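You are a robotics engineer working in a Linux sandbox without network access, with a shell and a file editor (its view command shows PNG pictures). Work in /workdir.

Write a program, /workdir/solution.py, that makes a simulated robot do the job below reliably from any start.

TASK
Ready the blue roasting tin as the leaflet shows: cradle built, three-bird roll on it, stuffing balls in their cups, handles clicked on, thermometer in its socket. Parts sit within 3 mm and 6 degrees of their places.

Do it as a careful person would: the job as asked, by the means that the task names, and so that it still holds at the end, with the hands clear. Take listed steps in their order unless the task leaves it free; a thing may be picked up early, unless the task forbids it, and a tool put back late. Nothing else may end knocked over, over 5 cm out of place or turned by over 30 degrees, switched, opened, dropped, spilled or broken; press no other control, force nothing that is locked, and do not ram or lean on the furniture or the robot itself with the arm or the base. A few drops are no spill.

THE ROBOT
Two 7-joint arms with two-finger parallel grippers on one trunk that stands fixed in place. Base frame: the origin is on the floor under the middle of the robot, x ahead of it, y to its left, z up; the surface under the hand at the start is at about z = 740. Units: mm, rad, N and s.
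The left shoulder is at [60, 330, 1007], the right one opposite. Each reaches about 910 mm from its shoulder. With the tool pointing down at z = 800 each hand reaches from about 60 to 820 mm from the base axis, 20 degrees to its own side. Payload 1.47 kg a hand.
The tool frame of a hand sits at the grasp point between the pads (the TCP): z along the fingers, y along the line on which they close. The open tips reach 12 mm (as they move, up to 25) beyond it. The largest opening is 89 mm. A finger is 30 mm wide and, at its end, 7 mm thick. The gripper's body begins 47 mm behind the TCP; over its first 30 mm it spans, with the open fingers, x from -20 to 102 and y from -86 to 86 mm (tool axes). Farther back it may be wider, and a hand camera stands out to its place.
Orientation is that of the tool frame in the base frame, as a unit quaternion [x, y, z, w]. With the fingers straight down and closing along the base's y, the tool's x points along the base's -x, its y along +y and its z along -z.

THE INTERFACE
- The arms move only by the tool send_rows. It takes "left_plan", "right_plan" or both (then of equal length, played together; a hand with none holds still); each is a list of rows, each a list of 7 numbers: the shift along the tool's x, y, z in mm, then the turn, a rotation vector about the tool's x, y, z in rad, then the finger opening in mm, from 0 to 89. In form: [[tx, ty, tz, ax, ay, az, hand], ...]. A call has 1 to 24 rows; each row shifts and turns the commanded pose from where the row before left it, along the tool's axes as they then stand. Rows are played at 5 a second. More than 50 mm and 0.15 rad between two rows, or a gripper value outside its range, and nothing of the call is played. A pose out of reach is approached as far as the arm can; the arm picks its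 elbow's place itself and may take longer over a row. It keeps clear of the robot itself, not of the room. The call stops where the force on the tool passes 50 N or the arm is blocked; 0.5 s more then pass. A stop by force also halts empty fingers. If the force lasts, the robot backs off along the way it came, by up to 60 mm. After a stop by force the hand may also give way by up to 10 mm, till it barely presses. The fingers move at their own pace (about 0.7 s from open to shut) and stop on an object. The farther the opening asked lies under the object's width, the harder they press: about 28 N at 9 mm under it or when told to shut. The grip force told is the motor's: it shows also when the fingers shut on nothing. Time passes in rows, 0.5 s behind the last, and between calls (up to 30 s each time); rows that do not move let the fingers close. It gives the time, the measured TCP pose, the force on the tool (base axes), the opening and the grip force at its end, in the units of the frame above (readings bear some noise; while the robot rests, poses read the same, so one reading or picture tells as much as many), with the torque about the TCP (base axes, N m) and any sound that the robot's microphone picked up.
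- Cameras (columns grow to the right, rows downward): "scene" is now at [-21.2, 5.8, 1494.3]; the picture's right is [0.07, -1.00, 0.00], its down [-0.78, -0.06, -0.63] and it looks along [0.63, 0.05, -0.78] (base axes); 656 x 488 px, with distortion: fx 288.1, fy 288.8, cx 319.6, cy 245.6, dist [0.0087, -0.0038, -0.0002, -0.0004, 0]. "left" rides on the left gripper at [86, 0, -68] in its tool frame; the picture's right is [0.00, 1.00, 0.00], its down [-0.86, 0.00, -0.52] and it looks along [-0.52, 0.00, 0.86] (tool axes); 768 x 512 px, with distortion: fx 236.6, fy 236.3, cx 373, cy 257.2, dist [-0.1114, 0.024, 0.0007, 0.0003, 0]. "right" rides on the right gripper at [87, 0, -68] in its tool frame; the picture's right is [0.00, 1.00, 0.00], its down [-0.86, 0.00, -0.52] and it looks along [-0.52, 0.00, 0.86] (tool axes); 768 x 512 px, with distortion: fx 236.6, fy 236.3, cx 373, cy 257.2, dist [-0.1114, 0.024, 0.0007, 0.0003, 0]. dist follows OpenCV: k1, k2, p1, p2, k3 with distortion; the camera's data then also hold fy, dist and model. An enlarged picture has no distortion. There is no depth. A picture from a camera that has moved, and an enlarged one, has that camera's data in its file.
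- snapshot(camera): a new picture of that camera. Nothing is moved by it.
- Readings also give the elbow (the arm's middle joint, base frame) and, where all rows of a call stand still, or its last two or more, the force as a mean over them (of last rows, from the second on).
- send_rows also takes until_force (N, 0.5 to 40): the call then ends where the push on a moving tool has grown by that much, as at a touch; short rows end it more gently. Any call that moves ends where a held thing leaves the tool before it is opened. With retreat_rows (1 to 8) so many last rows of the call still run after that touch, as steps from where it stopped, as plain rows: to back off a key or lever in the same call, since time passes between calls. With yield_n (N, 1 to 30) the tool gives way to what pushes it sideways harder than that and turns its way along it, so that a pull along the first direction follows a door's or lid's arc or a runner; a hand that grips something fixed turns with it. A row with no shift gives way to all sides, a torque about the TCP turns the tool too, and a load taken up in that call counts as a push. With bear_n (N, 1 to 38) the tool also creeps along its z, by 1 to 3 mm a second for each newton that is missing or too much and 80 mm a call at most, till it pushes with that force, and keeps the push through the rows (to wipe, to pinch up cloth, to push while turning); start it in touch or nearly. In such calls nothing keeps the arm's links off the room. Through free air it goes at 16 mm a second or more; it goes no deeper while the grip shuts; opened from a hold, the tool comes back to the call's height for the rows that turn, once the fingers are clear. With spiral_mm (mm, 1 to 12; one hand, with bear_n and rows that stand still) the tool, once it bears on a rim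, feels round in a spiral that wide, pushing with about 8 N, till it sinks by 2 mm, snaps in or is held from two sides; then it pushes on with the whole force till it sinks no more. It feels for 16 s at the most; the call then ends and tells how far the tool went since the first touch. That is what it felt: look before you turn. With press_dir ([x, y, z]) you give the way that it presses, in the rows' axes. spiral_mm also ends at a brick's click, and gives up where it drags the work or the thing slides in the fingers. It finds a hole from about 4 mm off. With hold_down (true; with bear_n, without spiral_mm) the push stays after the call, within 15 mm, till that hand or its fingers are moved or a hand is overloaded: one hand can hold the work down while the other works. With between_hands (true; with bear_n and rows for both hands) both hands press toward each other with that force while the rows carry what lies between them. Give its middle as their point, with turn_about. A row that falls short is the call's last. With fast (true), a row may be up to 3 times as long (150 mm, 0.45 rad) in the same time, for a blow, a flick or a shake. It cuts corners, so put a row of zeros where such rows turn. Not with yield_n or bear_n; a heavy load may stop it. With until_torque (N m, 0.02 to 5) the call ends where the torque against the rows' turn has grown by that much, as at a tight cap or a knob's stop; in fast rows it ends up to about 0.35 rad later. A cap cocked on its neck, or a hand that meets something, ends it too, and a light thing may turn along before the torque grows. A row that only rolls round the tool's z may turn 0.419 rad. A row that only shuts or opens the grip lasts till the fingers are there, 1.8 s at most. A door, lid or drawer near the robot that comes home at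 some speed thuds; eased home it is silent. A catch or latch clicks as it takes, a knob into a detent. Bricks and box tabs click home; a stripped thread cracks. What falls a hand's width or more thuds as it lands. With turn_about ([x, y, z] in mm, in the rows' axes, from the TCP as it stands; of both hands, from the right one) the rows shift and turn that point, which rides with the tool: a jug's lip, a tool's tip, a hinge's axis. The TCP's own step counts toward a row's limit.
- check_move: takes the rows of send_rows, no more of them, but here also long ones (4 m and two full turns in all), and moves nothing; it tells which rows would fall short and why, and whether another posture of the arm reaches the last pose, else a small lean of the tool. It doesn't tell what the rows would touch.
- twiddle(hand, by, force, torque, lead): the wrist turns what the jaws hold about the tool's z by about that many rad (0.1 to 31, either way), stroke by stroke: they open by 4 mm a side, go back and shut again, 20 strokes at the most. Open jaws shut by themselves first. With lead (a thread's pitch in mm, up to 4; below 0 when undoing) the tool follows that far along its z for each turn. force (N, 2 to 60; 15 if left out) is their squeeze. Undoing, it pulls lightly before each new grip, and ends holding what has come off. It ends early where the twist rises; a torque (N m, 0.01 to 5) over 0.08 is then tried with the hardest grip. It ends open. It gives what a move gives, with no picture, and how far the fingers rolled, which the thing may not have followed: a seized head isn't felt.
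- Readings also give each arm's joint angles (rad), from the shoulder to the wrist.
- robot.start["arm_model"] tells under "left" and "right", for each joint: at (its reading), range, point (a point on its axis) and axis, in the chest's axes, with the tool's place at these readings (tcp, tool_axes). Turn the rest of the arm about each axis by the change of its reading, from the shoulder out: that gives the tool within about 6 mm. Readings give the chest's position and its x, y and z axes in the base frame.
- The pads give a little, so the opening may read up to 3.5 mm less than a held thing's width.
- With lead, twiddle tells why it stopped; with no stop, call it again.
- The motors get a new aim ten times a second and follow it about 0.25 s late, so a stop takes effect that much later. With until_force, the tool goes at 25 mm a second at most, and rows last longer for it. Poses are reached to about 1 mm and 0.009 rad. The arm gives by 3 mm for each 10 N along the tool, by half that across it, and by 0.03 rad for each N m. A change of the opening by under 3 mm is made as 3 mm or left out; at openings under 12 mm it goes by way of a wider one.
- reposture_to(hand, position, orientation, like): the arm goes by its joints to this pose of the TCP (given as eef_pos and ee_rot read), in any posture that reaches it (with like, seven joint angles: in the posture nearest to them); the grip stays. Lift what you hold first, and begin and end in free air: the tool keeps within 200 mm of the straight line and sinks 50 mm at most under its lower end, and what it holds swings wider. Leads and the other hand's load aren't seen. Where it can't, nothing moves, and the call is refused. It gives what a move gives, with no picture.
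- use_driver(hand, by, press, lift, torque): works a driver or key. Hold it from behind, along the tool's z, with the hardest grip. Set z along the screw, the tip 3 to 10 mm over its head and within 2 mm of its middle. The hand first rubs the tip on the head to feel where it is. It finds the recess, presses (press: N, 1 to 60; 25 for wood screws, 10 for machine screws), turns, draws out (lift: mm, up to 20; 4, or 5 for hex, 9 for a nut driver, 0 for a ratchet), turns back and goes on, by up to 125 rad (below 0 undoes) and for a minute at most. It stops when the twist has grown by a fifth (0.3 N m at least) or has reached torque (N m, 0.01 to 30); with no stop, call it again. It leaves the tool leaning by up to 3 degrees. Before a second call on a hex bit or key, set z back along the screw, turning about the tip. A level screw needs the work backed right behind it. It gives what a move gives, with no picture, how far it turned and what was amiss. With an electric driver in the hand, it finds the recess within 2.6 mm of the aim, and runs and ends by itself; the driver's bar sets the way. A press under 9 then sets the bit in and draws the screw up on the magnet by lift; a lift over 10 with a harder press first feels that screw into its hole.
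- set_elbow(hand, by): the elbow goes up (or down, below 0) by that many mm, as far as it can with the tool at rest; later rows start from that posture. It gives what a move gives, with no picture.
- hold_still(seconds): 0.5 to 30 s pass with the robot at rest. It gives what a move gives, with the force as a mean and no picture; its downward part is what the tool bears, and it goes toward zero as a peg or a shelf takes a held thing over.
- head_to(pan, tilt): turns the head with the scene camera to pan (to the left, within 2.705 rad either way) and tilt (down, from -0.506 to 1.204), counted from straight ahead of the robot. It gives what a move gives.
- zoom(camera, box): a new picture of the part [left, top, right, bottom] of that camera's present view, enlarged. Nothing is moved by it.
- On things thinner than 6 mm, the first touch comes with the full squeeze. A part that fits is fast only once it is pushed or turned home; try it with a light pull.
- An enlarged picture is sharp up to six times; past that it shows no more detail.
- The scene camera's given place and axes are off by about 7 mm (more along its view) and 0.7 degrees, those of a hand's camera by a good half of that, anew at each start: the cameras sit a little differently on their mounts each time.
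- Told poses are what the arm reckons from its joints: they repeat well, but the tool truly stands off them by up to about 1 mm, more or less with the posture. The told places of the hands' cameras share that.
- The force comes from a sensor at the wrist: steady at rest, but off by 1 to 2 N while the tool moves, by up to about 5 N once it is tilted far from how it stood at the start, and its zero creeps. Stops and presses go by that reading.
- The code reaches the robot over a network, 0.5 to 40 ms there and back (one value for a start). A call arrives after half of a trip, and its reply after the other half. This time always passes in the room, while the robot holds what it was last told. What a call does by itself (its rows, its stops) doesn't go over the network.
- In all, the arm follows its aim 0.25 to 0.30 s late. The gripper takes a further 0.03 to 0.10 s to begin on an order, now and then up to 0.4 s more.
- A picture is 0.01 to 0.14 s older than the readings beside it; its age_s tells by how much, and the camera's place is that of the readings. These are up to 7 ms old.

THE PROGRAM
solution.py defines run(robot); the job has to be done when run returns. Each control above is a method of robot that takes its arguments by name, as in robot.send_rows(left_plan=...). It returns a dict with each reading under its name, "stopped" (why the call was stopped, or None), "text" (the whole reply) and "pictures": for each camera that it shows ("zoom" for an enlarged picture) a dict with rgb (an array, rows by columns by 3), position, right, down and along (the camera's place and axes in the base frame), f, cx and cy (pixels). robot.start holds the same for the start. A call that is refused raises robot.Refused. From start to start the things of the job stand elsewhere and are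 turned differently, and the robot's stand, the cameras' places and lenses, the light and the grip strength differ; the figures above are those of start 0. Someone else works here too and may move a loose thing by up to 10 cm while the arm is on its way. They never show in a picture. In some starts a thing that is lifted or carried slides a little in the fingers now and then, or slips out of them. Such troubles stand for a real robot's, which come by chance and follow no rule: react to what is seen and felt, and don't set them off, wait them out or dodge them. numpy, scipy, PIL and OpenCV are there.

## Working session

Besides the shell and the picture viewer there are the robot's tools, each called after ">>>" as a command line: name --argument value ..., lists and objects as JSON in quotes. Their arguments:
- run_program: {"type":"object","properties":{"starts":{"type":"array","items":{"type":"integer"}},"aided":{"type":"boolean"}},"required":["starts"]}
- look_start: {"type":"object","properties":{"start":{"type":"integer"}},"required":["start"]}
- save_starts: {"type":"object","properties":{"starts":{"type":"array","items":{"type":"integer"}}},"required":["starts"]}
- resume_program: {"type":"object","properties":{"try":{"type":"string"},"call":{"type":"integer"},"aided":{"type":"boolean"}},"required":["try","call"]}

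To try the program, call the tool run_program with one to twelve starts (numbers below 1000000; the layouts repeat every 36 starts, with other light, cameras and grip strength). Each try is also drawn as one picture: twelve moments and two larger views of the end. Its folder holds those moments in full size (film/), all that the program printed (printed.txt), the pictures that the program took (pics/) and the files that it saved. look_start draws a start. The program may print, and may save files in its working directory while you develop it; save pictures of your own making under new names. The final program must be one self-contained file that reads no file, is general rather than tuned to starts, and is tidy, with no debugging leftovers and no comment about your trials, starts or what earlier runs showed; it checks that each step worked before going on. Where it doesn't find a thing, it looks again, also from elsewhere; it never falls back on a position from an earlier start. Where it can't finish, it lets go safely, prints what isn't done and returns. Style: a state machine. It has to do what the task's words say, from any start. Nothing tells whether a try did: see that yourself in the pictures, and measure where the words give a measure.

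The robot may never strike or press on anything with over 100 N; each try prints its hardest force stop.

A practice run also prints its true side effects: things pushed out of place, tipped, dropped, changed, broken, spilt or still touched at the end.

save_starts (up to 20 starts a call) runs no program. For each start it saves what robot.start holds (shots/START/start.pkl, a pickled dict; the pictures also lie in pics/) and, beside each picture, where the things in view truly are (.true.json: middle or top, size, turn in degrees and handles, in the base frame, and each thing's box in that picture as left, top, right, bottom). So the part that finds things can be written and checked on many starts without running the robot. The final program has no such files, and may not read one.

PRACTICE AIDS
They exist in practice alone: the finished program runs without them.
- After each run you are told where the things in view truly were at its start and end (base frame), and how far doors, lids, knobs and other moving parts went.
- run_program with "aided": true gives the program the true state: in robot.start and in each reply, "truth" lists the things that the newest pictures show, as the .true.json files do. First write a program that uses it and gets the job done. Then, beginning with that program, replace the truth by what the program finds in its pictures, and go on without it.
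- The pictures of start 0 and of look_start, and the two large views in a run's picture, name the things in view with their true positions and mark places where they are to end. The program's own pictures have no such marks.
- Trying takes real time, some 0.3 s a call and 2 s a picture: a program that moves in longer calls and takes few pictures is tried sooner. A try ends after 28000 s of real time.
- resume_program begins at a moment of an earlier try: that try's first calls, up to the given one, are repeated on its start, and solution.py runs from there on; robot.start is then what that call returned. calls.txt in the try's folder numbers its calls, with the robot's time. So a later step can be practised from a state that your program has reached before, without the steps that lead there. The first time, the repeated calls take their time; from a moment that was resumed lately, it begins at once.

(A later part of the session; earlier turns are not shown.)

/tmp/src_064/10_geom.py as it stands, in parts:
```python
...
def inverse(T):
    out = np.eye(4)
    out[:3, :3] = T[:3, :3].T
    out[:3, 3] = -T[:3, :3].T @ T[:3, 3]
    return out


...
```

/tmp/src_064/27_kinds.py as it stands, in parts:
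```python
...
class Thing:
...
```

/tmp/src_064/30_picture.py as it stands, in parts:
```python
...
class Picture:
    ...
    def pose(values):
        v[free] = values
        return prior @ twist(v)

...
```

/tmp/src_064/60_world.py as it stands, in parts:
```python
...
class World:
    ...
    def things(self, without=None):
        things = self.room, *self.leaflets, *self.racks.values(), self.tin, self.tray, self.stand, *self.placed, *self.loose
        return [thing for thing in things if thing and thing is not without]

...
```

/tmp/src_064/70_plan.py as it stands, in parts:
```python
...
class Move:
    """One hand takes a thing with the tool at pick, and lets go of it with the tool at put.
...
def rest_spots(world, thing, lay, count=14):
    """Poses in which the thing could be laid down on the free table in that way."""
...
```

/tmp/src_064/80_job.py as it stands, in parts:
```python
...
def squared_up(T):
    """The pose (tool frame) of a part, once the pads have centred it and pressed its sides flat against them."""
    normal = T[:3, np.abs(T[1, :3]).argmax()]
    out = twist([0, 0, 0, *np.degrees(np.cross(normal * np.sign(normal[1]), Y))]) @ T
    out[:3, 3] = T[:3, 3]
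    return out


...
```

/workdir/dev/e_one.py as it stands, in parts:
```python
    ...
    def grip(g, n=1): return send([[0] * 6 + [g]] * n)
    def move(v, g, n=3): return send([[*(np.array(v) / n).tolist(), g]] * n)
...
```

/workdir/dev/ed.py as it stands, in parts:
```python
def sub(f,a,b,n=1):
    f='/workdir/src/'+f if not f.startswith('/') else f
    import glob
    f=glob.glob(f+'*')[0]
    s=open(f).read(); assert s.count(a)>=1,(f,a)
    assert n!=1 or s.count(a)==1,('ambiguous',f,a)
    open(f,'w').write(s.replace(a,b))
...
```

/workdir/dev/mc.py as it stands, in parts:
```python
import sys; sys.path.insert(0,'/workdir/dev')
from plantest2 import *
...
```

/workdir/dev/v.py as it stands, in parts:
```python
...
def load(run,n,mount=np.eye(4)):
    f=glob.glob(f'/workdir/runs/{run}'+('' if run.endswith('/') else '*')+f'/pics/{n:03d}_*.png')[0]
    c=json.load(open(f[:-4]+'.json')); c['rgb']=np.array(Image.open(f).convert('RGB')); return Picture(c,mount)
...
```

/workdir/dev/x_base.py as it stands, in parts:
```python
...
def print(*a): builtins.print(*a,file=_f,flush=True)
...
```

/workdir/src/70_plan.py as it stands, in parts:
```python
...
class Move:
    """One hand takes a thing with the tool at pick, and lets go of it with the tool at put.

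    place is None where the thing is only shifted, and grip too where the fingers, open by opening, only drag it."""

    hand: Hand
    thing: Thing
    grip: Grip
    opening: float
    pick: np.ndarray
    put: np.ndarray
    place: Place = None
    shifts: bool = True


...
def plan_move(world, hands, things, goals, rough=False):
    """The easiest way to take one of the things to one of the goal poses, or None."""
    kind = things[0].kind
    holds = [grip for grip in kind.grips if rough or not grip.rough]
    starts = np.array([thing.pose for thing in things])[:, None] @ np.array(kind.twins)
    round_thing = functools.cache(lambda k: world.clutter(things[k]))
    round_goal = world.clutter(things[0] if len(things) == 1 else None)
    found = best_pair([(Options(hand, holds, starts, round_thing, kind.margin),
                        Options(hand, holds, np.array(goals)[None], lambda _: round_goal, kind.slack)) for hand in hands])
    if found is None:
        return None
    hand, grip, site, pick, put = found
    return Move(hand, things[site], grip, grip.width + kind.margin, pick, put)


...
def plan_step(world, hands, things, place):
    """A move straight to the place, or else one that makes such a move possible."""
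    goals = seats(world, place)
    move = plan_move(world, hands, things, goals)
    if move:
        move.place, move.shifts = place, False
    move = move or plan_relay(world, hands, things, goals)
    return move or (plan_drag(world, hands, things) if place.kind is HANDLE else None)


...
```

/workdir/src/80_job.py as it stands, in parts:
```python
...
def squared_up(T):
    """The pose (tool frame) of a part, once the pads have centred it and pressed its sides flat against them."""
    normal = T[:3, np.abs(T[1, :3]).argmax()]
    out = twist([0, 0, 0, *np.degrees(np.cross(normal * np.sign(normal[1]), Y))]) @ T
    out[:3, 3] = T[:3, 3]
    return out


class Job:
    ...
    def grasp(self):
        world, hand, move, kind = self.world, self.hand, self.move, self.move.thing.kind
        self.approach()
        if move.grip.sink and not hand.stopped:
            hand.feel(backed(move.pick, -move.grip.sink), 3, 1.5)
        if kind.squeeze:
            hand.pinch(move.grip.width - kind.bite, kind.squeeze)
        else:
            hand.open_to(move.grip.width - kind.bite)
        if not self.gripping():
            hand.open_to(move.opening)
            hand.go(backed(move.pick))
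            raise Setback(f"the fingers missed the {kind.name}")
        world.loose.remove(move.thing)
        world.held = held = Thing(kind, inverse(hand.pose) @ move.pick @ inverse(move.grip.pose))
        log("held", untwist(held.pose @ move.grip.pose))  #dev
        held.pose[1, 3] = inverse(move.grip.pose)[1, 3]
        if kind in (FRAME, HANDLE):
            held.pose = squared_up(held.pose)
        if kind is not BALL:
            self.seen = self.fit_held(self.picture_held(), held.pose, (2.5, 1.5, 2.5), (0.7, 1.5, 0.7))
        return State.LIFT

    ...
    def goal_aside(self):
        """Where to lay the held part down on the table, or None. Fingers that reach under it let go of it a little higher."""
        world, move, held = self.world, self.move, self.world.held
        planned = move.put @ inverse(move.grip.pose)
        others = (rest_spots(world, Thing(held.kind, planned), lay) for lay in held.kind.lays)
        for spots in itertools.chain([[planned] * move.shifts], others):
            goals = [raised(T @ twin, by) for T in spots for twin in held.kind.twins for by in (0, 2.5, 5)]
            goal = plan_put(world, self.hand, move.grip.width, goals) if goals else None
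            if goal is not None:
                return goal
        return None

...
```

```bash
cd /workdir && cat src/40_arm.py && cat dev/ed.py && cat src/15_dev.py
```

```text
# ---------------------------------------------------------------- what an arm can reach, and the room it needs

def shoulder(side):
    return np.array([60.0, 330.0 * side, 1007.0])


def parking_place(side):
    return np.array([230.0, 360.0, 1200.0] if side > 0 else [260.0, -450.0, 1170.0])


def dot(a, b):
    return (a * b).sum(-1)


def reaching_out(side, T):
    """Whether the tool points far out in line with the arm. There the wrist can straighten without having to flip."""
    reach = (T[..., :3, 3] - shoulder(side)) * [1, 1, 0]
    outward, z = unit(reach), T[..., :3, 2]
    return (dot(reach, outward) > 760) & (dot(z, outward) > 0.6) & (np.abs(dot(z, np.cross(Z, outward))) < 0.11)


def posture(side, T):
    """Joint angles with the elbow up, and the places of elbow and wrist, for tool poses T (any leading axes)."""
    upper, fore, upper_bend, fore_bend = 297.7, 351.2, 0.177, 0.223
    x, z = T[..., :3, 0], T[..., :3, 2]
    flange = T[..., :3, 3] - 247 * z - shoulder(side)
    forearm, upward, in_line = unit(flange * [1, 1, 0]), unit(Z - z * z[..., 2:]), reaching_out(side, T)
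    for _ in range(6):
        straight = in_line & (dot(forearm, upward) < 0.3)
        offset = np.where(straight[..., None], upward, unit(forearm - z * dot(forearm, z)[..., None]))
        wrist = flange - 76 * offset
        span, outward = np.linalg.norm(wrist, axis=-1), unit(wrist * [1, 1, 0])
        rise = np.arcsin(wrist[..., 2] / span)
        at_shoulder = np.arccos(((upper ** 2 + span ** 2 - fore ** 2) / (2 * upper * span)).clip(-1, 1))
        at_wrist = np.arccos(((fore ** 2 + span ** 2 - upper ** 2) / (2 * fore * span)).clip(-1, 1))
        pitch = (rise - at_wrist - fore_bend)[..., None]
        forearm = outward * np.cos(pitch) + Z * np.sin(pitch)

    def angle(a, b, axis):
        return np.arctan2(dot(np.cross(a, b), axis), dot(a, b))

    joints = np.stack([-side * angle(X, outward, Z), np.pi / 2 - rise - at_shoulder - upper_bend, 0 * span,
                       upper_bend + fore_bend + at_shoulder + at_wrist,
                       -side * angle(np.cross(Z, outward), np.cross(offset, z), forearm),
                       np.arctan2(dot(forearm, offset), dot(forearm, z)), -side * angle(offset, x, z)], -1)
    lift = (rise + at_shoulder)[..., None]
    return joints, shoulder(side) + upper * (outward * np.cos(lift) + Z * np.sin(lift)), shoulder(side) + wrist


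def strain(side, T, slack=0.0):
    """How awkward tool poses are for the arm; infinite where it can't take them. slack eases the limits."""
    joints = posture(side, T)[0]
    to_other_hand = np.linalg.norm(T[..., :3, 3] - 247 * T[..., :3, 2] - parking_place(-side) - 60 * Z, axis=-1)
    inward, q = joints[..., 0], np.moveaxis(np.abs(joints), -1, 0)
    able = ((inward < 1.3 + slack) & (q[3] > 0.66 - slack) & (q[3] < 2.9) & (q[4] < 1.9 + slack)
            & ((q[5] > 0.3 - slack) | reaching_out(side, T)) & (q[5] < 2.6) & (q[6] < 2.75 + slack)
            & (to_other_hand > 200 - 200 * slack))
    cost = (2.5 * (inward - 0.6).clip(0) + 6 * (-0.6 - joints[..., 1]).clip(0) + 6 * (0.95 - q[3]).clip(0)
            + 0.3 * q[4] + 3 * (0.6 - joints[..., 5]).clip(0) + 0.1 * q[6] + 2 * (q[6] - 1.9).clip(0))
    return np.where(able, cost, np.inf)


def finger_boxes(gap):
    """Boxes (low and high corner, tool frame) round the finger on the +y side: pad, backing and links."""
    y, tip = gap / 2, fingertips(gap)
    return np.array([[(-15, y, tip - 45), (15, y + 7, tip)],
                     [(-9, y, tip - 45), (9, y + 13, tip - 9)],
                     [(-15, max(y - 20, 0), -47), (15, y + 18, tip - 41)],
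                     [(-9, y, -80), (9, y + 34, tip - 51)],
                     [(-9, y, -85), (9, min(y + 52, 86), tip - 60)]])


BODY_BOXES = np.array([[(-26, 0, -85), (26, 52, -47)], [(-38, 0, -170), (38, 52, -85)],
                       [(-56, 0, -126), (0, 20, -83)], [(68, 0, -105), (106, 20, -58)],
                       [(25, 0, -135), (90, 12, -88)]], float)


def box_distance(points, boxes):
    outside = np.maximum(boxes[:, None, 0] - points, points - boxes[:, None, 1])
    return np.sqrt((outside.clip(0) ** 2).sum(-1)) + outside.max(-1).clip(None, 0)


def link_distance(points, a, b):
    along = ((points - a) @ (b - a) / ((b - a) @ (b - a))).clip(0, 1)
    return np.linalg.norm(points - a - along[:, None] * (b - a), axis=1)


class Clutter:
    """Points on everything that hand and arm have to keep clear of."""

    FAR = 30.0

    def __init__(self, points):
        points = points[np.unique(np.rint(points / 1.5) @ [1e8, 1e4, 1], return_index=True)[1]]
        self.points = points[points[:, 2] > TABLE + 2]
        self.tall = self.points[self.points[:, 2] > TABLE + 60]
        self.tree = cKDTree(self.points)
        self.patches = {}

    def gap_to(self, points):
        return min(self.tree.query(points, distance_upper_bound=self.FAR)[0].min(), self.FAR)

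    def near(self, point):
        cell = tuple(np.rint(point / 30) * 30)
        if cell not in self.patches:
            self.patches[cell] = self.points[self.tree.query_ball_point(cell, 185)]
        return self.patches[cell]

    def round_hand(self, T, gap, most=FAR):
        """Free space round the gripper at pose T."""
        boxes = np.r_[finger_boxes(gap), BODY_BOXES]
        slope = T[2, :3]
        lowest = ((T[2, 3] + boxes[:, :, 0] * slope[0]).min(1) + (boxes[:, :, 2] * slope[2]).min(1)
                  - boxes[:, 1, 1] * abs(slope[1]))
        x, y, z = local = T[:3, :3].T @ (self.near(carry(T, (20, 0, -65))) - T[:3, 3]).T
        np.abs(y, out=y)
        half = np.where(z > -47 + most, 15, np.where(x > 0, 106, 56))
        local = local[:, (z < 25 + most) & (np.abs(x) < half + most) & (y < min(gap / 2 + 52, 86) + most)]
        return min(box_distance(local.T, boxes).min(initial=most), 2 * (lowest.min() - TABLE))

    def round_arm(self, side, T):
        """Free space round the wrist and the forearm."""
        _, elbow, wrist = posture(side, T)
        neck, flange = carry(T, [(0, 0, -185), (0, 0, -255)])
        hinge, middle = 35 * unit(np.cross(wrist - elbow, T[:3, 2])), 0.6 * wrist + 0.4 * elbow
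        links = ((neck, flange, 50), (flange, wrist, 52), (wrist - hinge, wrist + hinge, 52), (wrist, middle, 62),
                 (middle, elbow, 84))
        return min(min(link_distance(self.tall, a, b).min(initial=1e3), min(a[2], b[2]) - TABLE) - radius
                   for a, b, radius in links)

    def round(self, side, T, gap, most=FAR):
        return min(self.round_hand(T, gap, most), self.round_arm(side, T) / 2)


def tool_pose(place, yaw, lean=(0.0, 0.0)):
    """Fingers down, the camera's side toward yaw; lean (degrees along x and y) swings the fingertips that way."""
    return twist([*place, lean[1], -lean[0], 0]) @ turn(Z, yaw) @ turn(X, 180)


def tool_angles(T):
    """The yaw and lean of tool_pose."""
    lean = unit(T[:2, 2]) * np.degrees(np.arccos(np.clip(-T[2, 2], -1, 1)))
    return yaw_of(inverse(tool_pose((0, 0, 0), 0, lean) @ turn(X, 180)) @ T), lean


def raised(T, by):
    return shift(0, 0, by) @ T


def sweep(side, A, B):
    """Poses in a straight line from A to B, with the wrist turning the way that keeps it off its stop."""
    ends = []
    for T in (A, B):
        yaw, lean = tool_angles(T)
        x, y = T[:2, 3] - shoulder(side)[:2]
        bearing = np.degrees(np.arctan2(y, x) + side * posture(side, T)[0][6])
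        ends.append(np.r_[T[:3, 3], bearing + wrap(yaw - bearing), lean])
    change = ends[1] - ends[0]
    count = int(max(np.linalg.norm(change[:3]) / 20, np.linalg.norm(change[3:]) / 6)) + 2
    return np.array([tool_pose(v[:3], v[3], v[4:]) for v in np.linspace(*ends, count)])


def sub(f,a,b,n=1):
    f='/workdir/src/'+f if not f.startswith('/') else f
    import glob
    f=glob.glob(f+'*')[0]
    s=open(f).read(); assert s.count(a)>=1,(f,a)
    assert n!=1 or s.count(a)==1,('ambiguous',f,a)
    open(f,'w').write(s.replace(a,b))
def block(f,start,end,new):
    import glob
    f=glob.glob('/workdir/src/'+f+'*')[0]
    s=open(f).read(); assert s.count(start)==1,(f,start,s.count(start)); i=s.index(start); j=s.index(end,i+len(start)) if end else len(s)
    open(f,'w').write(s[:i]+new+s[j:])
import pickle, time, json  #dev
_LOG = []; _FITS = []; _CALLS = [0, 0, 0]  #dev
def log(*a):  #dev
    if not _LOG: _LOG.append(open("log.txt", "w") if "OFFLINE" not in globals() else None); np.set_printoptions(precision=2, suppress=True, linewidth=200)  #dev
    print(*[round(float(v), 2) if isinstance(v, (float, np.floating)) else v for v in a], file=_LOG[0], flush=True)  #dev
def log_reply(h, r):  #dev
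    _CALLS[0] += hasattr(h, 'aim')  #dev
    extra = [l for l in r["text"].split("\n") if not l.startswith(("left_", "right_", "t:", "chest", "head pan", "left joints al", "right joints al", "stopped in"))]  #dev
    e = untwist(inverse(h.aim) @ h.pose) if hasattr(h, "aim") else 0  #dev
    log("   ", h.name[0], "t", r["t"], h.pose[:3, 3], "e", e, "F", h.force, "M", h.torque, "gap", h.gap, h.squeeze, "q", "[" + " ".join("%.3f" % a for a in h.joints) + "]", (r["stopped"] or "")[:(300 if "left the" in (r["stopped"] or "") else 90)], " | ".join(extra)[:300])  #dev
def pv(T):  #dev
    return "(%.1f %.1f %.1f yaw %.1f z %.3f %.3f %.3f)" % (*T[:3, 3], yaw_of(T), *T[:3, 2])  #dev
STOP = [99]  #dev
def _plain(o, memo, robot):  #dev
    if id(o) in memo: return ("ref", memo[id(o)])  #dev
    if o is robot: return ("robot",)  #dev
    if type(o).__name__ == "Wrapped": return ("robot",)  #dev
    if isinstance(o, Kind): return ("kind", o.name if o.name != "rack" else [k for k, r in RACKS.items() if r.kind is o][0].name + " rack")  #dev
    if isinstance(o, (Clutter, Picture, Exception)): return ("v", None)  #dev
    if isinstance(o, np.ndarray) and o.dtype == np.uint8: return ("rgb", o.shape)  #dev
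    if isinstance(o, (list, tuple)): return (type(o).__name__, [_plain(x, memo, robot) for x in o])  #dev
    if isinstance(o, dict): return ("dict", [(_plain(k, memo, robot), _plain(x, memo, robot)) for k, x in o.items()])  #dev
    if type(o).__name__ in globals() and hasattr(o, "__dict__") and not isinstance(o, Enum):  #dev
        memo[id(o)] = n = len(memo); return ("obj", type(o).__name__, n, {k: _plain(x, memo, robot) for k, x in o.__dict__.items() if k != "cached"})  #dev
    return ("v", o) if not isinstance(o, Enum) else ("state", o.name)  #dev
def _revive(p, memo, robot):  #dev
    t = p[0]  #dev
    if t == "ref": return memo[p[1]]  #dev
    if t == "robot": return robot  #dev
    if t == "state": return State[p[1]]  #dev
    if t == "kind": return {**{k.name: k for k in globals().values() if isinstance(k, Kind)}, **{k.name + " rack": r.kind for k, r in RACKS.items()}}[p[1]]  #dev
    if t == "rgb": return np.zeros(p[1], np.uint8)  #dev
    if t in ("list", "tuple"): return {"list": list, "tuple": tuple}[t](_revive(x, memo, robot) for x in p[1])  #dev
    if t == "dict": return {_revive(k, memo, robot): _revive(x, memo, robot) for k, x in p[1]}  #dev
    if t == "obj":  #dev
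        memo[p[2]] = o = object.__new__(globals()[p[1]])  #dev
        if p[1] == "World": o.cached = (None, None)  #dev
        for k, x in p[3].items(): setattr(o, k, _revive(x, memo, robot))  #dev
        return o  #dev
    return p[1]  #dev
_STATES = []; _SEARCHES = []  #dev
def checkpoint(job, state):  #dev
    if "OFFLINE" in globals(): return  #dev
    if state.name in ("CHOOSE", "SEAT", "RECOVER", "CARRY", "FINISH", "RELEASE", "INSPECT", "DONE"):  #dev
        log("checkpoint", len(_STATES), "call", _CALLS[0] + _CALLS[2]); _STATES.append((state.name, _CALLS[0] + _CALLS[2], _plain(job, {}, job.robot)))  #dev
        pickle.dump(_STATES[-1], open("state%03d.pkl" % (len(_STATES) - 1), "wb")); pickle.dump(_FITS, open("fits.pkl", "wb"))  #dev
        if state.name == "CHOOSE" and len(job.world.placed) >= STOP[0]: Job.choose = lambda s: State.FINISH  #dev
```

```bash
cd /workdir && cat > /tmp/p.py <<'EOF'
import sys; sys.path.insert(0,'/workdir/dev')
from ed import *
sub('80','''        held.pose[1, 3] = inverse(move.grip.pose)[1, 3]
        if kind in (FRAME, HANDLE):
            held.pose = squared_up(held.pose)
''','''        held.pose[1, 3] = inverse(move.grip.pose)[1, 3] if kind is FRAME else 0.0
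        if kind in (FRAME, HANDLE) or move.grip.rough:
            held.pose = squared_up(held.pose)
''')
sub('80','''"""The pose (tool frame) of a part, once the pads have centred it and pressed its sides flat against them."""''','''"""The pose (tool frame) of a part, once the pads have pressed its sides flat against them."""''')
sub('80','''        planned = move.put @ inverse(move.grip.pose)
        others = (rest_spots(world, Thing(held.kind, planned), lay) for lay in held.kind.lays)
        for spots in itertools.chain([[planned] * move.shifts], others):
''','''        others = (rest_spots(world, held, lay) for lay in held.kind.lays)
        for spots in itertools.chain([move.stopover], others):
''')
sub('70','''    place is None where the thing is only shifted, and grip too where the fingers, open by opening, only drag it."""
''','''    place is None where the thing is only shifted, and grip too where the fingers, open by opening, only drag it.
    stopover holds the pose on the table that the thing is shifted to, if one is planned."""
''')
sub('70','''    shifts: bool = True
''','''    stopover: tuple = ()
''')
sub('70','''    return Move(hand, things[site], grip, grip.width + kind.margin, pick, put)
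''','''    return Move(hand, things[site], grip, grip.width + kind.margin, pick, put, stopover=(put @ inverse(grip.pose),))
''')
sub('70','''        move.place, move.shifts = place, False
''','''        move.place, move.stopover = place, ()
''')
EOF
python3 /tmp/p.py; grep -n "\.shifts" src/*.py dev/plantest2.py dev/mc.py | grep -v "self.shifts"; cat dev/rollgrips.py; cat dev/e_roll.py | head -60
```

```text
import glob,re,sys,numpy as np
for f in sorted(sum((glob.glob(f'/workdir/runs/{a}_*/log.txt') for a in sys.argv[1:]),[])):
    L=open(f).read().split('\n'); kind=None; i=0; st=None; rec=None
    for i,l in enumerate(L):
        m=re.match(r'move (\w+) (\w+) \((\S+) (\S+) (\S+) yaw (\S+) z (\S+) (\S+) (\S+)\)',l)
        if m: kind=m.group(2); mv=m
        if l.startswith('== '): st=l[3:]
        if kind!='roll': continue
        if l=='== GRASP': rec=[]; head='%s %s (%.0f,%.0f) lean %2.0f'%(f.split('/')[3].replace('_start','s'),mv.group(1)[0],float(mv.group(3)),float(mv.group(4)),np.degrees(np.arccos(min(1,-float(mv.group(9))))))
        m=re.search(r'F \[(.*?)\].*gap (\S+) (\S+) q \[.*?\](.*)',l)
        if m and rec is not None:
            F=np.array(m.group(1).split(),float); g=float(m.group(2))
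            if st=='GRASP' and g>60: F0=F
            if g<56: rec.append('%s%.1f/%s'%(st[0],g,m.group(3))+('[%.1f %.1f]'%(np.linalg.norm((F-F0)[:2]),(F-F0)[2]) if st=='GRASP' and len(rec)==0 else '')+('!' if 'left the tool' in m.group(4) else ''))
        if l.startswith('placed roll') and rec is not None:
            z=[x for x in L[i-2:i] if 'fit roll' in x]; zz=re.search(r'\(\S+ \S+ (\S+) ',z[-1]).group(1) if z else '-'
            print(head,' '.join(rec[:3]+rec[-1:]),'z',zz); rec=None
import pickle, numpy as np
def run(robot):
    name = min(("left", "right"), key=lambda n: robot.start[n + "_eef_pos"][2])
    last = [robot.start]
    z0 = robot.start[name + "_eef_pos"][2]
    out = []
    def rows(*rs, **kw):
        r = robot.send_rows(**{name + "_plan": [[0, 0, dz, 0, 0, 0, g] for dz, g in rs]}, **kw)
        rec = (round(r["t"] - last[0]["t"], 1), r[name + "_finger_gap"], r[name + "_gripper_force"], r[name + "_ft_force"][2], round(r[name + "_eef_pos"][2] - z0, 1), bool(r["stopped"]))
        last[0] = r
        return rec
    def height(): return last[0][name + "_eef_pos"][2] - z0
    G = 46.0
    for k in range(N):
        v = VARIANTS[k % len(VARIANTS)]
        x = []
        if v == "T":      # close on the table, wait there, lift
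            x += [rows((0, G)), rows((0, G)), rows((0, G)), rows((-5, G), (-5, G))]
        elif v == "Q":    # close and lift in one call
            x += [rows((0, G), (-5, G), (-5, G))]
        elif v == "R":    # close while rising
            rows((3, 70.5))
            x += [rows(*[(-2, G)] * 7)]
        elif v == "S":    # close while rising slowly
            rows((2, 70.5))
            x += [rows(*[(-1, G)] * 6, (-3, G), (-3, G))]
        x += [rows((0, G)), rows((0, G))]
        h = height()
        x += [rows((h / 2 - 1, G), (h / 2 - 1, G), (0, 70.5))]
        rows((height(), 70.5))
        out.append((v, x))
        pickle.dump(out, open("grip.pkl", "wb"))
    rows((-40, 70.5))
```

```bash
cd /workdir && python3 dev/rollgrips.py 040 042 053 060 064 03* 2>/dev/null | cut -c1-150 | sort -u | head -90; ls runs | sed 's/_.*//' | sort | uniq -c | awk '$1>3{printf "%s:%s ",$2,$1}'
```

```text
030s10 r (630,-188) lean  0 G48.0/6.2[0.5 2.1] G48.0/5.1 L47.7/4.6 S47.7/4.2 z 801.4
030s12 r (628,-237) lean  0 G48.0/4.9[0.6 2.3] G48.0/5.1 L47.6/4.3 S47.6/4.0 z 801.9
030s13 r (634,-243) lean  0 G48.0/4.7[0.4 2.6] G48.0/4.5 L47.6/4.0 S47.6/4.1 z 804.3
030s14 r (681,-239) lean  0 G47.7/5.2[0.4 2.5] G48.0/5.4 L47.7/4.1 S47.7/4.2 z 802.6
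030s15 r (629,-189) lean  0 G48.1/5.0[0.6 2.7] G48.1/4.6 L47.7/4.2 S48.1/4.8 z 804.3
030s3 l (624,-140) lean 15 G48.4/6.0[0.2 1.2] G48.4/6.2 L48.1/4.9 S47.6/4.2 z 801.4
030s4 r (635,-244) lean  0 G48.0/4.6[0.4 1.4] G48.0/4.6 L47.6/3.9 S47.6/3.9 z 803.0
030s7 l (676,-89) lean 15 G47.2/7.0[0.4 0.7] G48.0/5.2 L48.0/5.3 S47.6/4.8 z 803.7
030s8 r (679,-240) lean  0 G48.1/5.6[0.5 2.6] G48.1/5.0 L47.6/4.0 S47.6/5.1 z 804.6
030s9 r (680,-240) lean  0 G48.1/5.6[1.3 1.8] G48.1/4.9 L47.6/3.7 S47.6/4.4 z 804.0
040s0 r (734,-253) lean  0 G47.2/5.1[0.4 2.1] G47.2/5.9 L46.8/5.0 S46.8/4.9 z 804.7
040s1 l (625,-142) lean 15 G47.6/7.0[1.0 3.2] G47.6/7.0 L47.3/6.0 S47.3/6.0 z 801.7
040s11 r (730,-191) lean  0 G47.1/5.5[0.7 2.6] G47.1/5.3 L46.7/5.3 S47.1/4.8 z 804.1
040s12 r (629,-238) lean  0 G47.2/5.7[0.9 2.4] G47.2/5.9 L46.8/4.8 S46.8/4.7 z 801.8
040s16 l (676,-138) lean 18 G47.1/7.1[0.5 2.1] G47.1/7.1 L46.8/6.6 S46.8/6.4 z 802.2
040s17 l (626,-140) lean 10 G47.5/6.8[0.9 1.9] G47.5/6.5 L47.3/5.9 S47.3/5.7 z 801.4
040s2 r (633,-241) lean  0 G46.8/6.0[0.9 2.2] G46.8/6.3 L46.3/5.5 S46.3/5.8 z 802.4
040s5 r (635,-244) lean  0 G47.2/7.1[1.5 2.6] G46.8/6.3 L46.8/6.1 S46.8/5.0 z 804.8
040s7 l (549,174) lean  0 G46.4/6.9[0.3 0.2] G46.4/7.1 L46.4/5.7 S46.4/6.3 z 801.3
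040s7 l (676,-89) lean 15 G47.2/7.3[0.3 1.9] G47.2/7.7 L46.8/6.6 S46.8/5.9 z 804.5
040s9 r (679,-240) lean  0 G47.3/5.4[0.3 2.3] G47.6/5.8 L47.3/5.0 S47.3/5.3 z 804.3
042s10 r (631,-187) lean  5 G47.2/6.1[0.2 2.7] G47.2/6.0 L47.2/5.7 S47.2/6.2 z 801.8
042s13 r (632,-242) lean  0 G46.8/6.6[2.0 2.1] G46.8/7.2 L46.3/5.2 S46.3/5.3 z 804.5
042s15 r (630,-189) lean  0 G47.7/6.3[0.9 2.7] G47.7/5.7 L47.2/5.2 S47.2/5.2 z 804.3
042s3 l (625,-140) lean 10 G47.6/6.6[1.1 1.5] G47.6/5.9 L47.3/5.3 S47.3/5.9 z 801.1
042s4 r (633,-245) lean  0 G47.2/6.0[0.4 2.3] G47.2/6.4 L46.8/5.5 S47.2/4.7 z 801.7
042s6 r (700,-177) lean  9 G47.2/6.2[1.5 2.3] G47.2/5.5 L46.8/4.8 S46.8/5.1 z 803.7
042s8 r (680,-240) lean  0 G47.1/5.5[0.3 2.7] G47.1/6.1 L46.7/4.7 S46.7/5.6 z 804.4
053s18 l (630,-90) lean  5 G47.9/7.4[0.9 3.0] G47.6/5.7 L47.3/5.6 S47.3/5.0 z 804.3
053s19 l (724,-135) lean 28 G47.5/6.7[1.0 1.7] G47.5/6.5 L46.8/6.0 S46.8/6.2 z 803.4
053s20 r (631,-249) lean  0 G47.1/5.8[0.8 1.7] G47.1/4.9 L46.7/5.2 S46.7/5.3 z 803.4
053s22 r (634,-190) lean  0 G47.2/6.1[0.3 2.6] G47.2/5.2 L47.2/4.6 S47.2/5.0 z 802.9
053s23 r (630,-189) lean  0 G47.3/6.3[0.2 2.3] G46.9/7.2 L46.4/5.7 S46.4/6.0 z 802.9
053s24 l (614,-140) lean 10 G47.5/6.6[0.2 2.0] G46.9/6.5 G46.9/6.4 S46.9/5.9 z 803.8
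053s25 r (729,-243) lean  0 G47.2/5.9[0.1 2.3] G47.2/6.2 L46.7/5.5 S46.7/5.4 z 805.0
053s26 l (615,158) lean  0 G47.3/4.9[0.3 0.5] G47.3/4.9 L47.3/5.1 S47.3/4.7 z 801.5
053s26 l (677,-140) lean 18 G47.5/6.6[0.2 1.6] G47.5/6.2 L47.3/5.2 S47.3/6.0 z 802.8
060s27 l (627,-136) lean 10 G47.7/6.8[0.6 1.7] G47.7/7.2 L47.2/6.0 S47.2/6.1 z 804.4
060s28 r (632,-243) lean  0 G47.2/5.7[0.5 1.4] G47.2/5.6 L46.8/4.9 S46.8/5.0 z 803.7
060s29 r (678,-237) lean  0 G47.3/6.2[0.1 1.7] G47.3/5.6 L46.8/5.0 S46.8/5.1 z 804.4
060s30 r (750,-236) lean 10 G47.2/6.3[1.4 2.9] G47.2/6.3 L46.8/5.0 S46.8/5.3 z 804.4
060s31 l (676,-90) lean 15 G48.0/6.3[0.3 1.8] G48.0/6.2 L47.6/5.5 S47.2/5.0 z 802.6
060s32 l (340,299) lean  5 G47.2/6.3[1.5 3.1] G47.2/5.8 L47.2/5.3 S46.9/4.9 z 801.2
060s32 l (640,-104) lean 11 G47.6/6.6[0.3 2.0] G47.6/6.8 L47.2/6.1 S47.2/5.9 z 802.4
060s33 r (630,-190) lean  0 G46.8/5.6[0.6 2.5] G46.8/5.7 L46.8/5.0 S46.8/5.5 z 803.8
060s34 r (679,-189) lean  0 G47.4/6.0[0.1 2.8] G47.4/6.1 L46.6/5.1 S46.6/5.5 z 801.6
060s35 l (322,180) lean 11 G45.2/8.8[0.7 3.7] G46.0/2.6! G46.0/2.2 S41.5/4.9 z 798.8
060s35 l (545,227) lean  0 G46.8/4.6[0.4 0.7] G46.8/4.6 L46.5/4.1 S46.8/4.1 z 801.1
060s35 l (689,-79) lean 15 G46.8/8.6[1.8 2.1] G46.5/7.6 L46.0/5.7 S46.0/5.9! z 800.9
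064s36 r (735,-254) lean  0 G47.1/5.7[0.7 2.3] G47.1/5.1 L46.7/5.4 S46.7/5.5 z 804.0
064s37 l (625,-135) lean 10 G46.8/8.1[1.6 2.6] G46.8/8.4 L46.4/6.1 S46.4/6.4 z 800.8
064s40 r (629,-240) lean  0 G46.0/7.7[0.6 2.2] G46.4/6.8 L46.4/5.8 S46.4/6.3 z 803.1
064s49 r (628,-240) lean  0 G46.9/5.9[0.6 2.8] G46.9/6.5 L46.5/6.4 S46.5/5.7 z 801.4
064s56 r (635,-254) lean  0 G46.9/6.3[0.6 2.4] G46.9/6.7 L46.5/6.0 S46.5/5.8 z 804.1
064s59 r (630,-190) lean  0 G47.3/6.2[0.4 2.4] G47.3/5.2 L46.7/4.7 S46.7/5.6 z 801.8
064s64 r (630,-240) lean  0 G47.3/6.2[0.5 2.1] G46.7/6.8 L46.4/5.4 S46.4/5.1 z 803.2
064s69 r (630,-190) lean  0 G47.6/6.3[0.3 2.1] G47.6/5.5 L47.2/3.9 S47.2/5.6 z 804.2
064s70 r (680,-189) lean  0 G47.2/6.0[0.4 2.2] G47.2/6.2 L46.8/4.4 S46.8/4.9 z 801.5
064s71 l (702,-82) lean 17 G46.4/4.9[0.2 0.4] G46.4/3.8 G48.8/12.2 S44.9/4.2! z 799.5
008:10 024:12 026:12 027:12 030:10 033:6 034:4 040:10 042:8 053:9 059:8 060:9 064:10 
```

```bash
cd /workdir && grep -n "def roll_shape" -A24 src/25_parts.py; n=$(grep -n "^move left roll" runs/064_start71/log.txt | head -1| cut -d: -f1); sed -n "$n,$((n+60))p" runs/064_start71/log.txt | grep -v "^play" | sed 's/ q \[[^]]*\]//; s/ e \[[^]]*\]//' | cut -c1-220
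```

```text
73:def roll_shape():
74-    s = Shape(3.0).cylinder(28.9, -66, 66, ALONG_X, rims=()).cylinder(25.5, -73, 73, ALONG_X, rims=())
75-    s.rounds, s.solids[0, :, 3] = s.rounds[s.rounds[:, 6] > 28], s.solids[0, :, 3] - 1
76-    for x, side in itertools.product((-54.8, -27.4, 0, 27.4, 54.8), (0.9, -0.9)):
77-        s.circle(28.8, x + side, ALONG_X)
78-    return s.cylinder(23.8, -77.5, -73, ALONG_X, rims=(0,)).cylinder(23.8, 73, 77.5, ALONG_X, rims=(1,))
79-
80-
81-def squashed_roll_shape():
82-    s, section = Shape(3.0), np.diag([1, 0.85, 1.0, 1]) @ ALONG_X
83-    for x, radius in ((-77.5, 22.3), (-55, 28.3), (-27.5, 28.3), (0, 28.3), (27.5, 28.3), (55, 28.3), (77.5, 22.3)):
84-        s.circle(radius, x, section)
85-    a = np.radians(np.arange(12) * 30)
86-    return s.prism(np.c_[24 * np.cos(a), 28 * np.sin(a)], -70, 70, ALONG_X)
87-
88-
89-def tray_shape():
90-    s = Shape(4.0)
91-    for k in (1, -1):
92-        s.line([(-100, k * 119, 11), (100, k * 119, 11)]).line([(k * 119, -100, 11), (k * 119, 100, 11)])
93-    s.skin = np.r_[s.points, s.points * [0.96, 0.96, 0.8]]
94-    return s
95-
96-
97-def rack_shape(half, rail, height):
move left roll (690.5 -85.2 785.2 yaw -86.8 z 0.341 0.019 -0.940) -> (543.1 227.0 817.1 yaw 5.4 z 0.000 -0.000 -1.000) True
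== AIM
    l t 447.7 [567.73  73.63 877.92] F [ 0.2 -0.5  0.1] M [0.08 0.03 0.03] gap 69.8 0.0  
    l t 450.1 [624.82 -88.55 834.79] F [ 0.  -0.6 -0.1] M [0.1  0.01 0.04] gap 69.8 0.1  
    zoom 89 [16, 64, 535, 411]
    l t 452.0 [666.72 -86.15 849.49] F [ 0.2 -0.6  0.3] M [0.1  0.05 0.03] gap 69.8 0.0  
    zoom 90 [104, 68, 618, 411]
  fit roll (693.9 -85.7 773.3 yaw 93.9 z 0.001 -0.016 1.000) moved [-0.71  1.24  1.    0.   -0.93  0.69] proof 0.71
  fit roll (694.0 -85.7 773.3 yaw 93.9 z 0.001 -0.018 1.000) moved [-0.68  1.22  0.99  0.   -1.01  0.7 ] proof 0.71
== GRASP
    l t 454.5 [678.62 -87.15 815.08] F [ 0.1 -0.4  0. ] M [0.07 0.03 0.03] gap 69.8 0.0  
    zoom 91 [91, 82, 644, 451]
  fit roll (694.1 -86.1 773.3 yaw 93.7 z 0.001 -0.016 1.000) moved [-0.46 -0.12  0.   -0.    0.   -0.25] proof 0.72
    l t 457.6 [689.63 -85.45 785.18] F [ 0.2 -0.7  0.3] M [0.12 0.05 0.06] gap 69.8 0.0  
    l t 459.1 [689.33 -85.65 786.28] F [1.6 0.1 2.3] M [ 0.06 -0.09  0.03] gap 46.4 7.4  
    l t 459.9 [689.33 -85.65 786.08] F [2.  0.2 2.4] M [ 0.12 -0.11  0.04] gap 46.4 7.5  
held [ 0.57  0.05 -0.13 -0.41  0.21  0.22]
    zoom 92 [128, 107, 677, 474]
  fit squashed roll (694.2 -84.5 771.4 yaw -86.3 z -0.341 -0.033 0.939) moved [-1.06 -0.64 -2.    0.   -0.39 -0.03] proof 0.73
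  in hand [-0.58  0.55  1.86 -0.41  0.6   0.25]
== LIFT
    l t 462.5 [689.53 -85.75 836.38] F [ 0.  -0.5  0.2] M [0.09 0.03 0.04] gap 44.9 0.1 stopped in row 6 (left hand): the held thing left the tool; the commanded pose is now the measured one 
    l t 463.3 [689.53 -85.75 836.38] F [ 0.2 -0.6  0.1] M [0.11 0.04 0.04] gap 44.9 0.0  
SETBACK the roll didn't come up
== RECOVER
checkpoint 33 call 274
    l t 465.8 [689.03 -85.45 876.68] F [ 0.3 -0.3  0.3] M [0.07 0.07 0.03] gap 44.9 0.0  
    l t 466.6 [689.03 -85.25 876.28] F [ 0.2 -0.3  0. ] M [0.07 0.04 0.03] gap 44.9 0.1  
LOST roll
== INSPECT
checkpoint 34 call 276
    l t 469.1 [654.12  62.73 895.82] F [ 0.1 -0.7 -0.2] M [0.13 0.02 0.03] gap 44.9 0.1  
    l t 471.7 [614.05 228.33 917.29] F [ 0.1 -0.8  0.1] M [0.13 0.02 0.02] gap 44.9 0.1  
    zoom 93 [125, 76, 583, 381]
    l t 473.8 [515.64 217.71 917.09] F [ 0.2 -0.6 -0.1] M [0.12 0.05 0.01] gap 44.9 0.2  
    zoom 94 [57, 0, 571, 343]
  fit tin (543.1 227.1 739.9 yaw -174.7 z -0.002 0.000 1.000) moved [ 0.   -0.05 -0.1   0.02  0.12 -0.06] proof 0.81
== CHOOSE
checkpoint 35 call 281
== SEARCH
    l t 477.2 [680.8  -35.22 930.63] F [ 0.  -0.3 -0.3] M [0.06 0.   0.02] gap 88.9 0.1  
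    zoom 95 [91, 0, 633, 361]
    l t 479.7 [648.85 -36.31 946.43] F [ 0.  -0.3  0. ] M [0.06 0.02 0.01] gap 88.9 0.0  
    l t 482.1 [616.79 -37.1  962.59] F [-0.3 -0.2  0.1] M [ 0.04 -0.02  0.02] gap 88.9 0.1  
```

```bash
cd /workdir && ls runs/*/grip.pkl 2>/dev/null; cat dev/grips.py dev/gv.py dev/g2.py dev/g3.py | head -70; cat dev/e_one.py dev/e_two.py | head -70; grep -l "broken" runs/*/*.txt 2>/dev/null | head
```

```text
runs/031_start0/grip.pkl
runs/031_start7/grip.pkl
runs/032_start0/grip.pkl
runs/032_start3/grip.pkl
runs/032_start7/grip.pkl
runs/033_start14/grip.pkl
runs/033_start17/grip.pkl
runs/033_start39/grip.pkl
runs/033_start43/grip.pkl
runs/033_start5/grip.pkl
runs/033_start7/grip.pkl
runs/034_start14/grip.pkl
runs/034_start43/grip.pkl
runs/034_start5/grip.pkl
runs/034_start7/grip.pkl
runs/035_start14/grip.pkl
runs/035_start7/grip.pkl
runs/036_start14/grip.pkl
runs/036_start5/grip.pkl
runs/036_start7/grip.pkl
runs/044_start14/grip.pkl
runs/046_start14/grip.pkl
runs/047_start14/grip.pkl
runs/048_start14/grip.pkl
runs/050_start14/grip.pkl
runs/051_start14/grip.pkl
runs/052_start14/grip.pkl
import pickle,glob,sys,numpy as np
for pat in sys.argv[1:]:
  if pat=='v': continue
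  for d in sorted(glob.glob(f'/workdir/runs/{pat}*')):
    g=pickle.load(open(d+'/grip.pkl','rb')); print('##',d.split('/')[-1],len(g))
    fmt=lambda x:' '.join('%.1f/%.1f,%.1f@%.0f(%.1f)%s'%(r[1],r[2],r[3],r[4],r[0],'!'*r[5]) for r in x)
    for v in sorted(set(a for a,_ in g)):
        xs=[(k,x) for k,(a,x) in enumerate(g) if a==v]
        spike=[k for k,x in xs if max(r[2] for r in x)>7.9]; stop=[k for k,x in xs if any(r[5] for r in x)]
        soft=[k for k,x in xs if min(r[2] for r in x[:-1])<3.2]; fail=[k for k,x in xs if x[-2][3]>-2.5]
        print(v,len(xs),'spike',spike,'stop',stop,'soft',soft,'not lifted',fail)
        print('   ',fmt(xs[0][1]))
import pickle,glob,sys,numpy as np
for pat in sys.argv[1:]:
  for d in sorted(glob.glob(f'/workdir/runs/{pat}*')):
    g=pickle.load(open(d+'/grip.pkl','rb')); print('##',d.split('/')[-1],len(g))
    for v in dict.fromkeys(a for a,_ in g):
        print('%-8s'%v,' '.join(('X' if any(r[4] for r in x) else '')+'%.0f/%.0f'%(x[-1][1],x[-1][2]) for a,x in g if a==v)[:200])
import pickle,glob,sys
d=sorted(glob.glob(f'/workdir/runs/{sys.argv[1]}*'))[0]
g=pickle.load(open(d+'/grip.pkl','rb'))
for k,x in list(enumerate(g))[int(sys.argv[2]):int(sys.argv[3])]: print(k,' '.join('%.1f/%.1f%s%s'%(r[1],r[2],'(%.1f)'%r[0] if r[0]>1.05 else '','!'*r[3]) for r in x))
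import pickle,glob,sys
d=sorted(glob.glob(f'/workdir/runs/{sys.argv[1]}*'))[0]; n=int(sys.argv[2]); A=float(sys.argv[3])
g=pickle.load(open(d+'/grip.pkl','rb'))
for p in range(n):
    print(p,' '.join('X' if any(r[3] for r in x) else '%.0f'%(x[-1][1]-A-x[-1][2]/2.8+0.01) for x in g[p::n]),'  dur',' '.join('%.1f'%x[0][0] for x in g[p::n]))
import pickle
def run(robot):
    name = min(("left", "right"), key=lambda n: robot.start[n + "_eef_pos"][2])
    last = [robot.start]
    def send(rows, **kw):
        r = robot.send_rows(**{name + "_plan": rows}, **kw)
        rec = (round(r["t"] - last[0]["t"], 1), r[name + "_finger_gap"], r[name + "_gripper_force"], bool(r["stopped"]))
        last[0] = r
        return rec
    def grip(g, n=1): return send([[0] * 6 + [g]] * n)
    def move(v, g, n=3): return send([[*(np.array(v) / n).tolist(), g]] * n)
    out = []
    for k in range(N):
        x = trial(grip, move, send)
        out.append(x)
        pickle.dump(out, open("grip.pkl", "wb"))
        if any(r[3] for r in x): break
    robot.send_rows(**{name + "_plan": [[0, 0, -40, 0, 0, 0, 70.5]]})
import numpy as np
import pickle
def run(robot):
    name = min(("left", "right"), key=lambda n: robot.start[n + "_eef_pos"][2])
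    last = [robot.start]
    def send(g, n=1):
        r = robot.send_rows(**{name + "_plan": [[0] * 6 + [g]] * n})
        rec = (round(r["t"] - last[0]["t"], 1), r[name + "_finger_gap"], r[name + "_gripper_force"], bool(r["stopped"]), g)
        last[0] = r
        return rec
    out = []
    for k in range(N):
        x = [send(A1) for _ in range(3)]
        steady = all(not r[3] and abs(r[1] - A1 - r[2] / 2.8) < 0.8 and r[2] > 1.2 for r in x[1:]) and abs(x[1][1] - x[2][1]) < 0.5
        if steady: x += [send(A2) for _ in range(3)]
        send(70.5)
        out.append(x)
        pickle.dump(out, open("grip.pkl", "wb"))
    robot.send_rows(**{name + "_plan": [[0, 0, -40, 0, 0, 0, 70.5]]})
```

```bash
cd /workdir && python3 dev/grips.py 031 032 033 034 2>&1 | cut -c1-200 | head -70; python3 dev/gv.py 035 036 2>&1 | cut -c1-200| head -40
```

```text
## 031_start0 120
Traceback (most recent call last):
  File "/workdir/dev/grips.py", line 9, in <module>
    spike=[k for k,x in xs if max(r[2] for r in x)>7.9]; stop=[k for k,x in xs if any(r[5] for r in x)]
                                                                                  ~~~^^^^^^^^^^^^^^^^^
  File "/workdir/dev/grips.py", line 9, in <genexpr>
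    spike=[k for k,x in xs if max(r[2] for r in x)>7.9]; stop=[k for k,x in xs if any(r[5] for r in x)]
                                                                                      ~^^^
IndexError: tuple index out of range
## 035_start14 40
Traceback (most recent call last):
  File "/workdir/dev/gv.py", line 6, in <module>
    print('%-8s'%v,' '.join(('X' if any(r[4] for r in x) else '')+'%.0f/%.0f'%(x[-1][1],x[-1][2]) for a,x in g if a==v)[:200])
                   ~~~~~~~~^^^^^^^^^^^^^^^^^^^^^^^^^^^^^^^^^^^^^^^^^^^^^^^^^^^^^^^^^^^^^^^^^^^^^^^^^^^^^^^^^^^^^^^^^^^^
  File "/workdir/dev/gv.py", line 6, in <genexpr>
    print('%-8s'%v,' '.join(('X' if any(r[4] for r in x) else '')+'%.0f/%.0f'%(x[-1][1],x[-1][2]) for a,x in g if a==v)[:200])
                                    ~~~^^^^^^^^^^^^^^^^^
  File "/workdir/dev/gv.py", line 6, in <genexpr>
    print('%-8s'%v,' '.join(('X' if any(r[4] for r in x) else '')+'%.0f/%.0f'%(x[-1][1],x[-1][2]) for a,x in g if a==v)[:200])
                                        ~^^^
IndexError: tuple index out of range
```

```bash
cd /workdir && python3 - <<'EOF'
import pickle,glob
for d in sorted(glob.glob('runs/0[345]*/grip.pkl')):
    g=pickle.load(open(d,'rb'))
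    print(d.split('/')[1],len(g),str(g[0])[:230])
EOF
python3 dev/grips.py 033 034 2>&1 | cut -c1-160 | grep -v "^    " | head -50
```

```text
031_start0 120 ('A', [(1.0, 69.9, 0.1), (2.2, 46.0, 0.0), (2.9, 46.0, 0.1), (3.7, 46.0, 0.0)])
031_start7 120 ('A', [(1.0, 69.9, 0.1), (2.0, 46.0, 0.1), (2.8, 46.0, 0.1), (3.5, 46.0, 0.0)])
032_start0 150 ('A', [(99.1, 69.9, 0.0), (100.3, 48.1, 5.6), (101.0, 48.1, 5.1), (101.8, 48.1, 4.9)])
032_start3 150 ('A', [(99.3, 69.9, 0.0), (100.5, 47.6, 5.4), (101.2, 47.6, 4.9), (102.0, 48.1, 4.6)])
032_start7 150 ('A', [(101.8, 69.9, 0.1), (103.4, 47.6, 5.1), (104.2, 47.6, 5.4), (105.0, 48.0, 5.1)])
033_start14 150 ((89, 46.5), [(96.7, 88.8, 0.1), (98.4, 47.1, 5.5), (99.2, 47.1, 5.0)])
033_start17 150 ((89, 46.5), [(94.1, 88.8, 0.1), (95.2, 48.0, 5.1), (96.0, 48.0, 4.7)])
033_start39 150 ((89, 46.5), [(97.0, 88.9, 0.0), (98.1, 48.6, 4.6), (98.8, 48.6, 4.4)])
033_start43 150 ((89, 46.5), [(100.8, 88.7, 0.2), (102.0, 48.1, 4.2), (102.7, 48.1, 5.2)])
033_start5 150 ((89, 46.5), [(97.1, 88.8, 0.0), (98.8, 47.5, 5.0), (99.6, 47.5, 5.0)])
033_start7 150 ((89, 46.5), [(99.1, 88.8, 0.0), (101.0, 48.0, 7.6), (102.2, 48.4, 3.2)])
034_start14 120 ('M2', [(99.1, 69.9, 0.0), (100.5, 47.7, 4.9), (101.4, 47.7, 5.1), (102.4, 47.7, 4.4)])
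034_start43 120 ('M1', [(99.7, 70.9, 0.2), (100.7, 58.7, 0.0), (101.4, 52.1, 16.5), (102.6, 53.2, 2.3), (104.3, 49.2, 3.5), (105.3, 47.1, 5.2), (106.0, 47.1, 5.1)])
034_start5 120 ('M2', [(98.1, 70.0, 0.0), (99.7, 48.0, 4.4), (100.6, 48.0, 4.6), (101.6, 48.0, 4.8)])
034_start7 120 ('M1', [(98.8, 70.9, 0.1), (99.8, 58.8, 0.1), (101.2, 56.4, 0.8), (103.0, 51.6, 3.5), (104.4, 52.0, 4.8), (105.2, 44.5, 16.3), (106.2, 48.8, 8.3)])
035_start14 40 ('M5', [(96.1, 69.9, 0.2), (96.9, 69.9, 0.1), (98.2, 48.0, 5.6), (99.2, 48.0, 4.7), (100.3, 48.0, 5.0), (101.0, 48.0, 4.9), (101.8, 48.0, 5.7)])
035_start7 40 ('M5', [(98.2, 70.9, 0.1), (98.9, 70.9, 0.1), (100.2, 47.6, 5.7), (101.3, 48.0, 5.5), (102.3, 48.0, 5.1), (103.1, 47.6, 5.5), (103.8, 47.6, 5.5)])
036_start14 50 ('45', [(100.0, 69.9, 0.1), (101.1, 43.5, 21.0), (101.8, 48.3, 2.8)])
036_start5 50 ('45', [(97.9, 70.0, 0.1), (99.8, 46.8, 5.9), (100.5, 46.8, 5.2)])
036_start7 50 ('45', [(100.4, 69.9, 0.0), (102.0, 46.8, 6.5), (102.7, 46.8, 6.3)])
044_start14 120 ('R', [(1.8, 47.1, 7.9, -1.5, 10.4, True), (0.9, 48.3, 5.2, 0.5, 10.8, True), (1.1, 47.1, 3.6, 0.3, 10.8, True), (1.6, 70.8, 0.2, 0.1, 2.1, False)])
046_start14 132 ('deep', [(2.0, 46.5, 5.7, [0.1, 0.2, 2.6], False), (1.1, 46.5, 5.3, [0.3, 0.4, 2.7], False)])
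047_start14 30 [(1.8, 51.6, 4.9, True, 50.0), (1.2, 50.7, 3.0, True, 50.0), (1.6, 50.7, 2.6, False, 50.0)]
048_start14 1 [(2.1, 46.5, 8.7, True), (1.2, 47.1, 1.5, True)]
050_start14 3 [(1.2, 47.1, 5.7, False), (0.7, 47.1, 5.7, False)]
051_start14 2 [(1.2, 46.8, 5.3, False), (0.7, 47.1, 5.5, False)]
052_start14 112 [(2.3, 46.8, 5.5, False), (0.8, 45.9, 4.1, False), (0.8, 45.9, 4.3, False)]
## 033_start14 150
Traceback (most recent call last):
  File "/workdir/dev/grips.py", line 9, in <module>
  File "/workdir/dev/grips.py", line 9, in <genexpr>
IndexError: tuple index out of range
```

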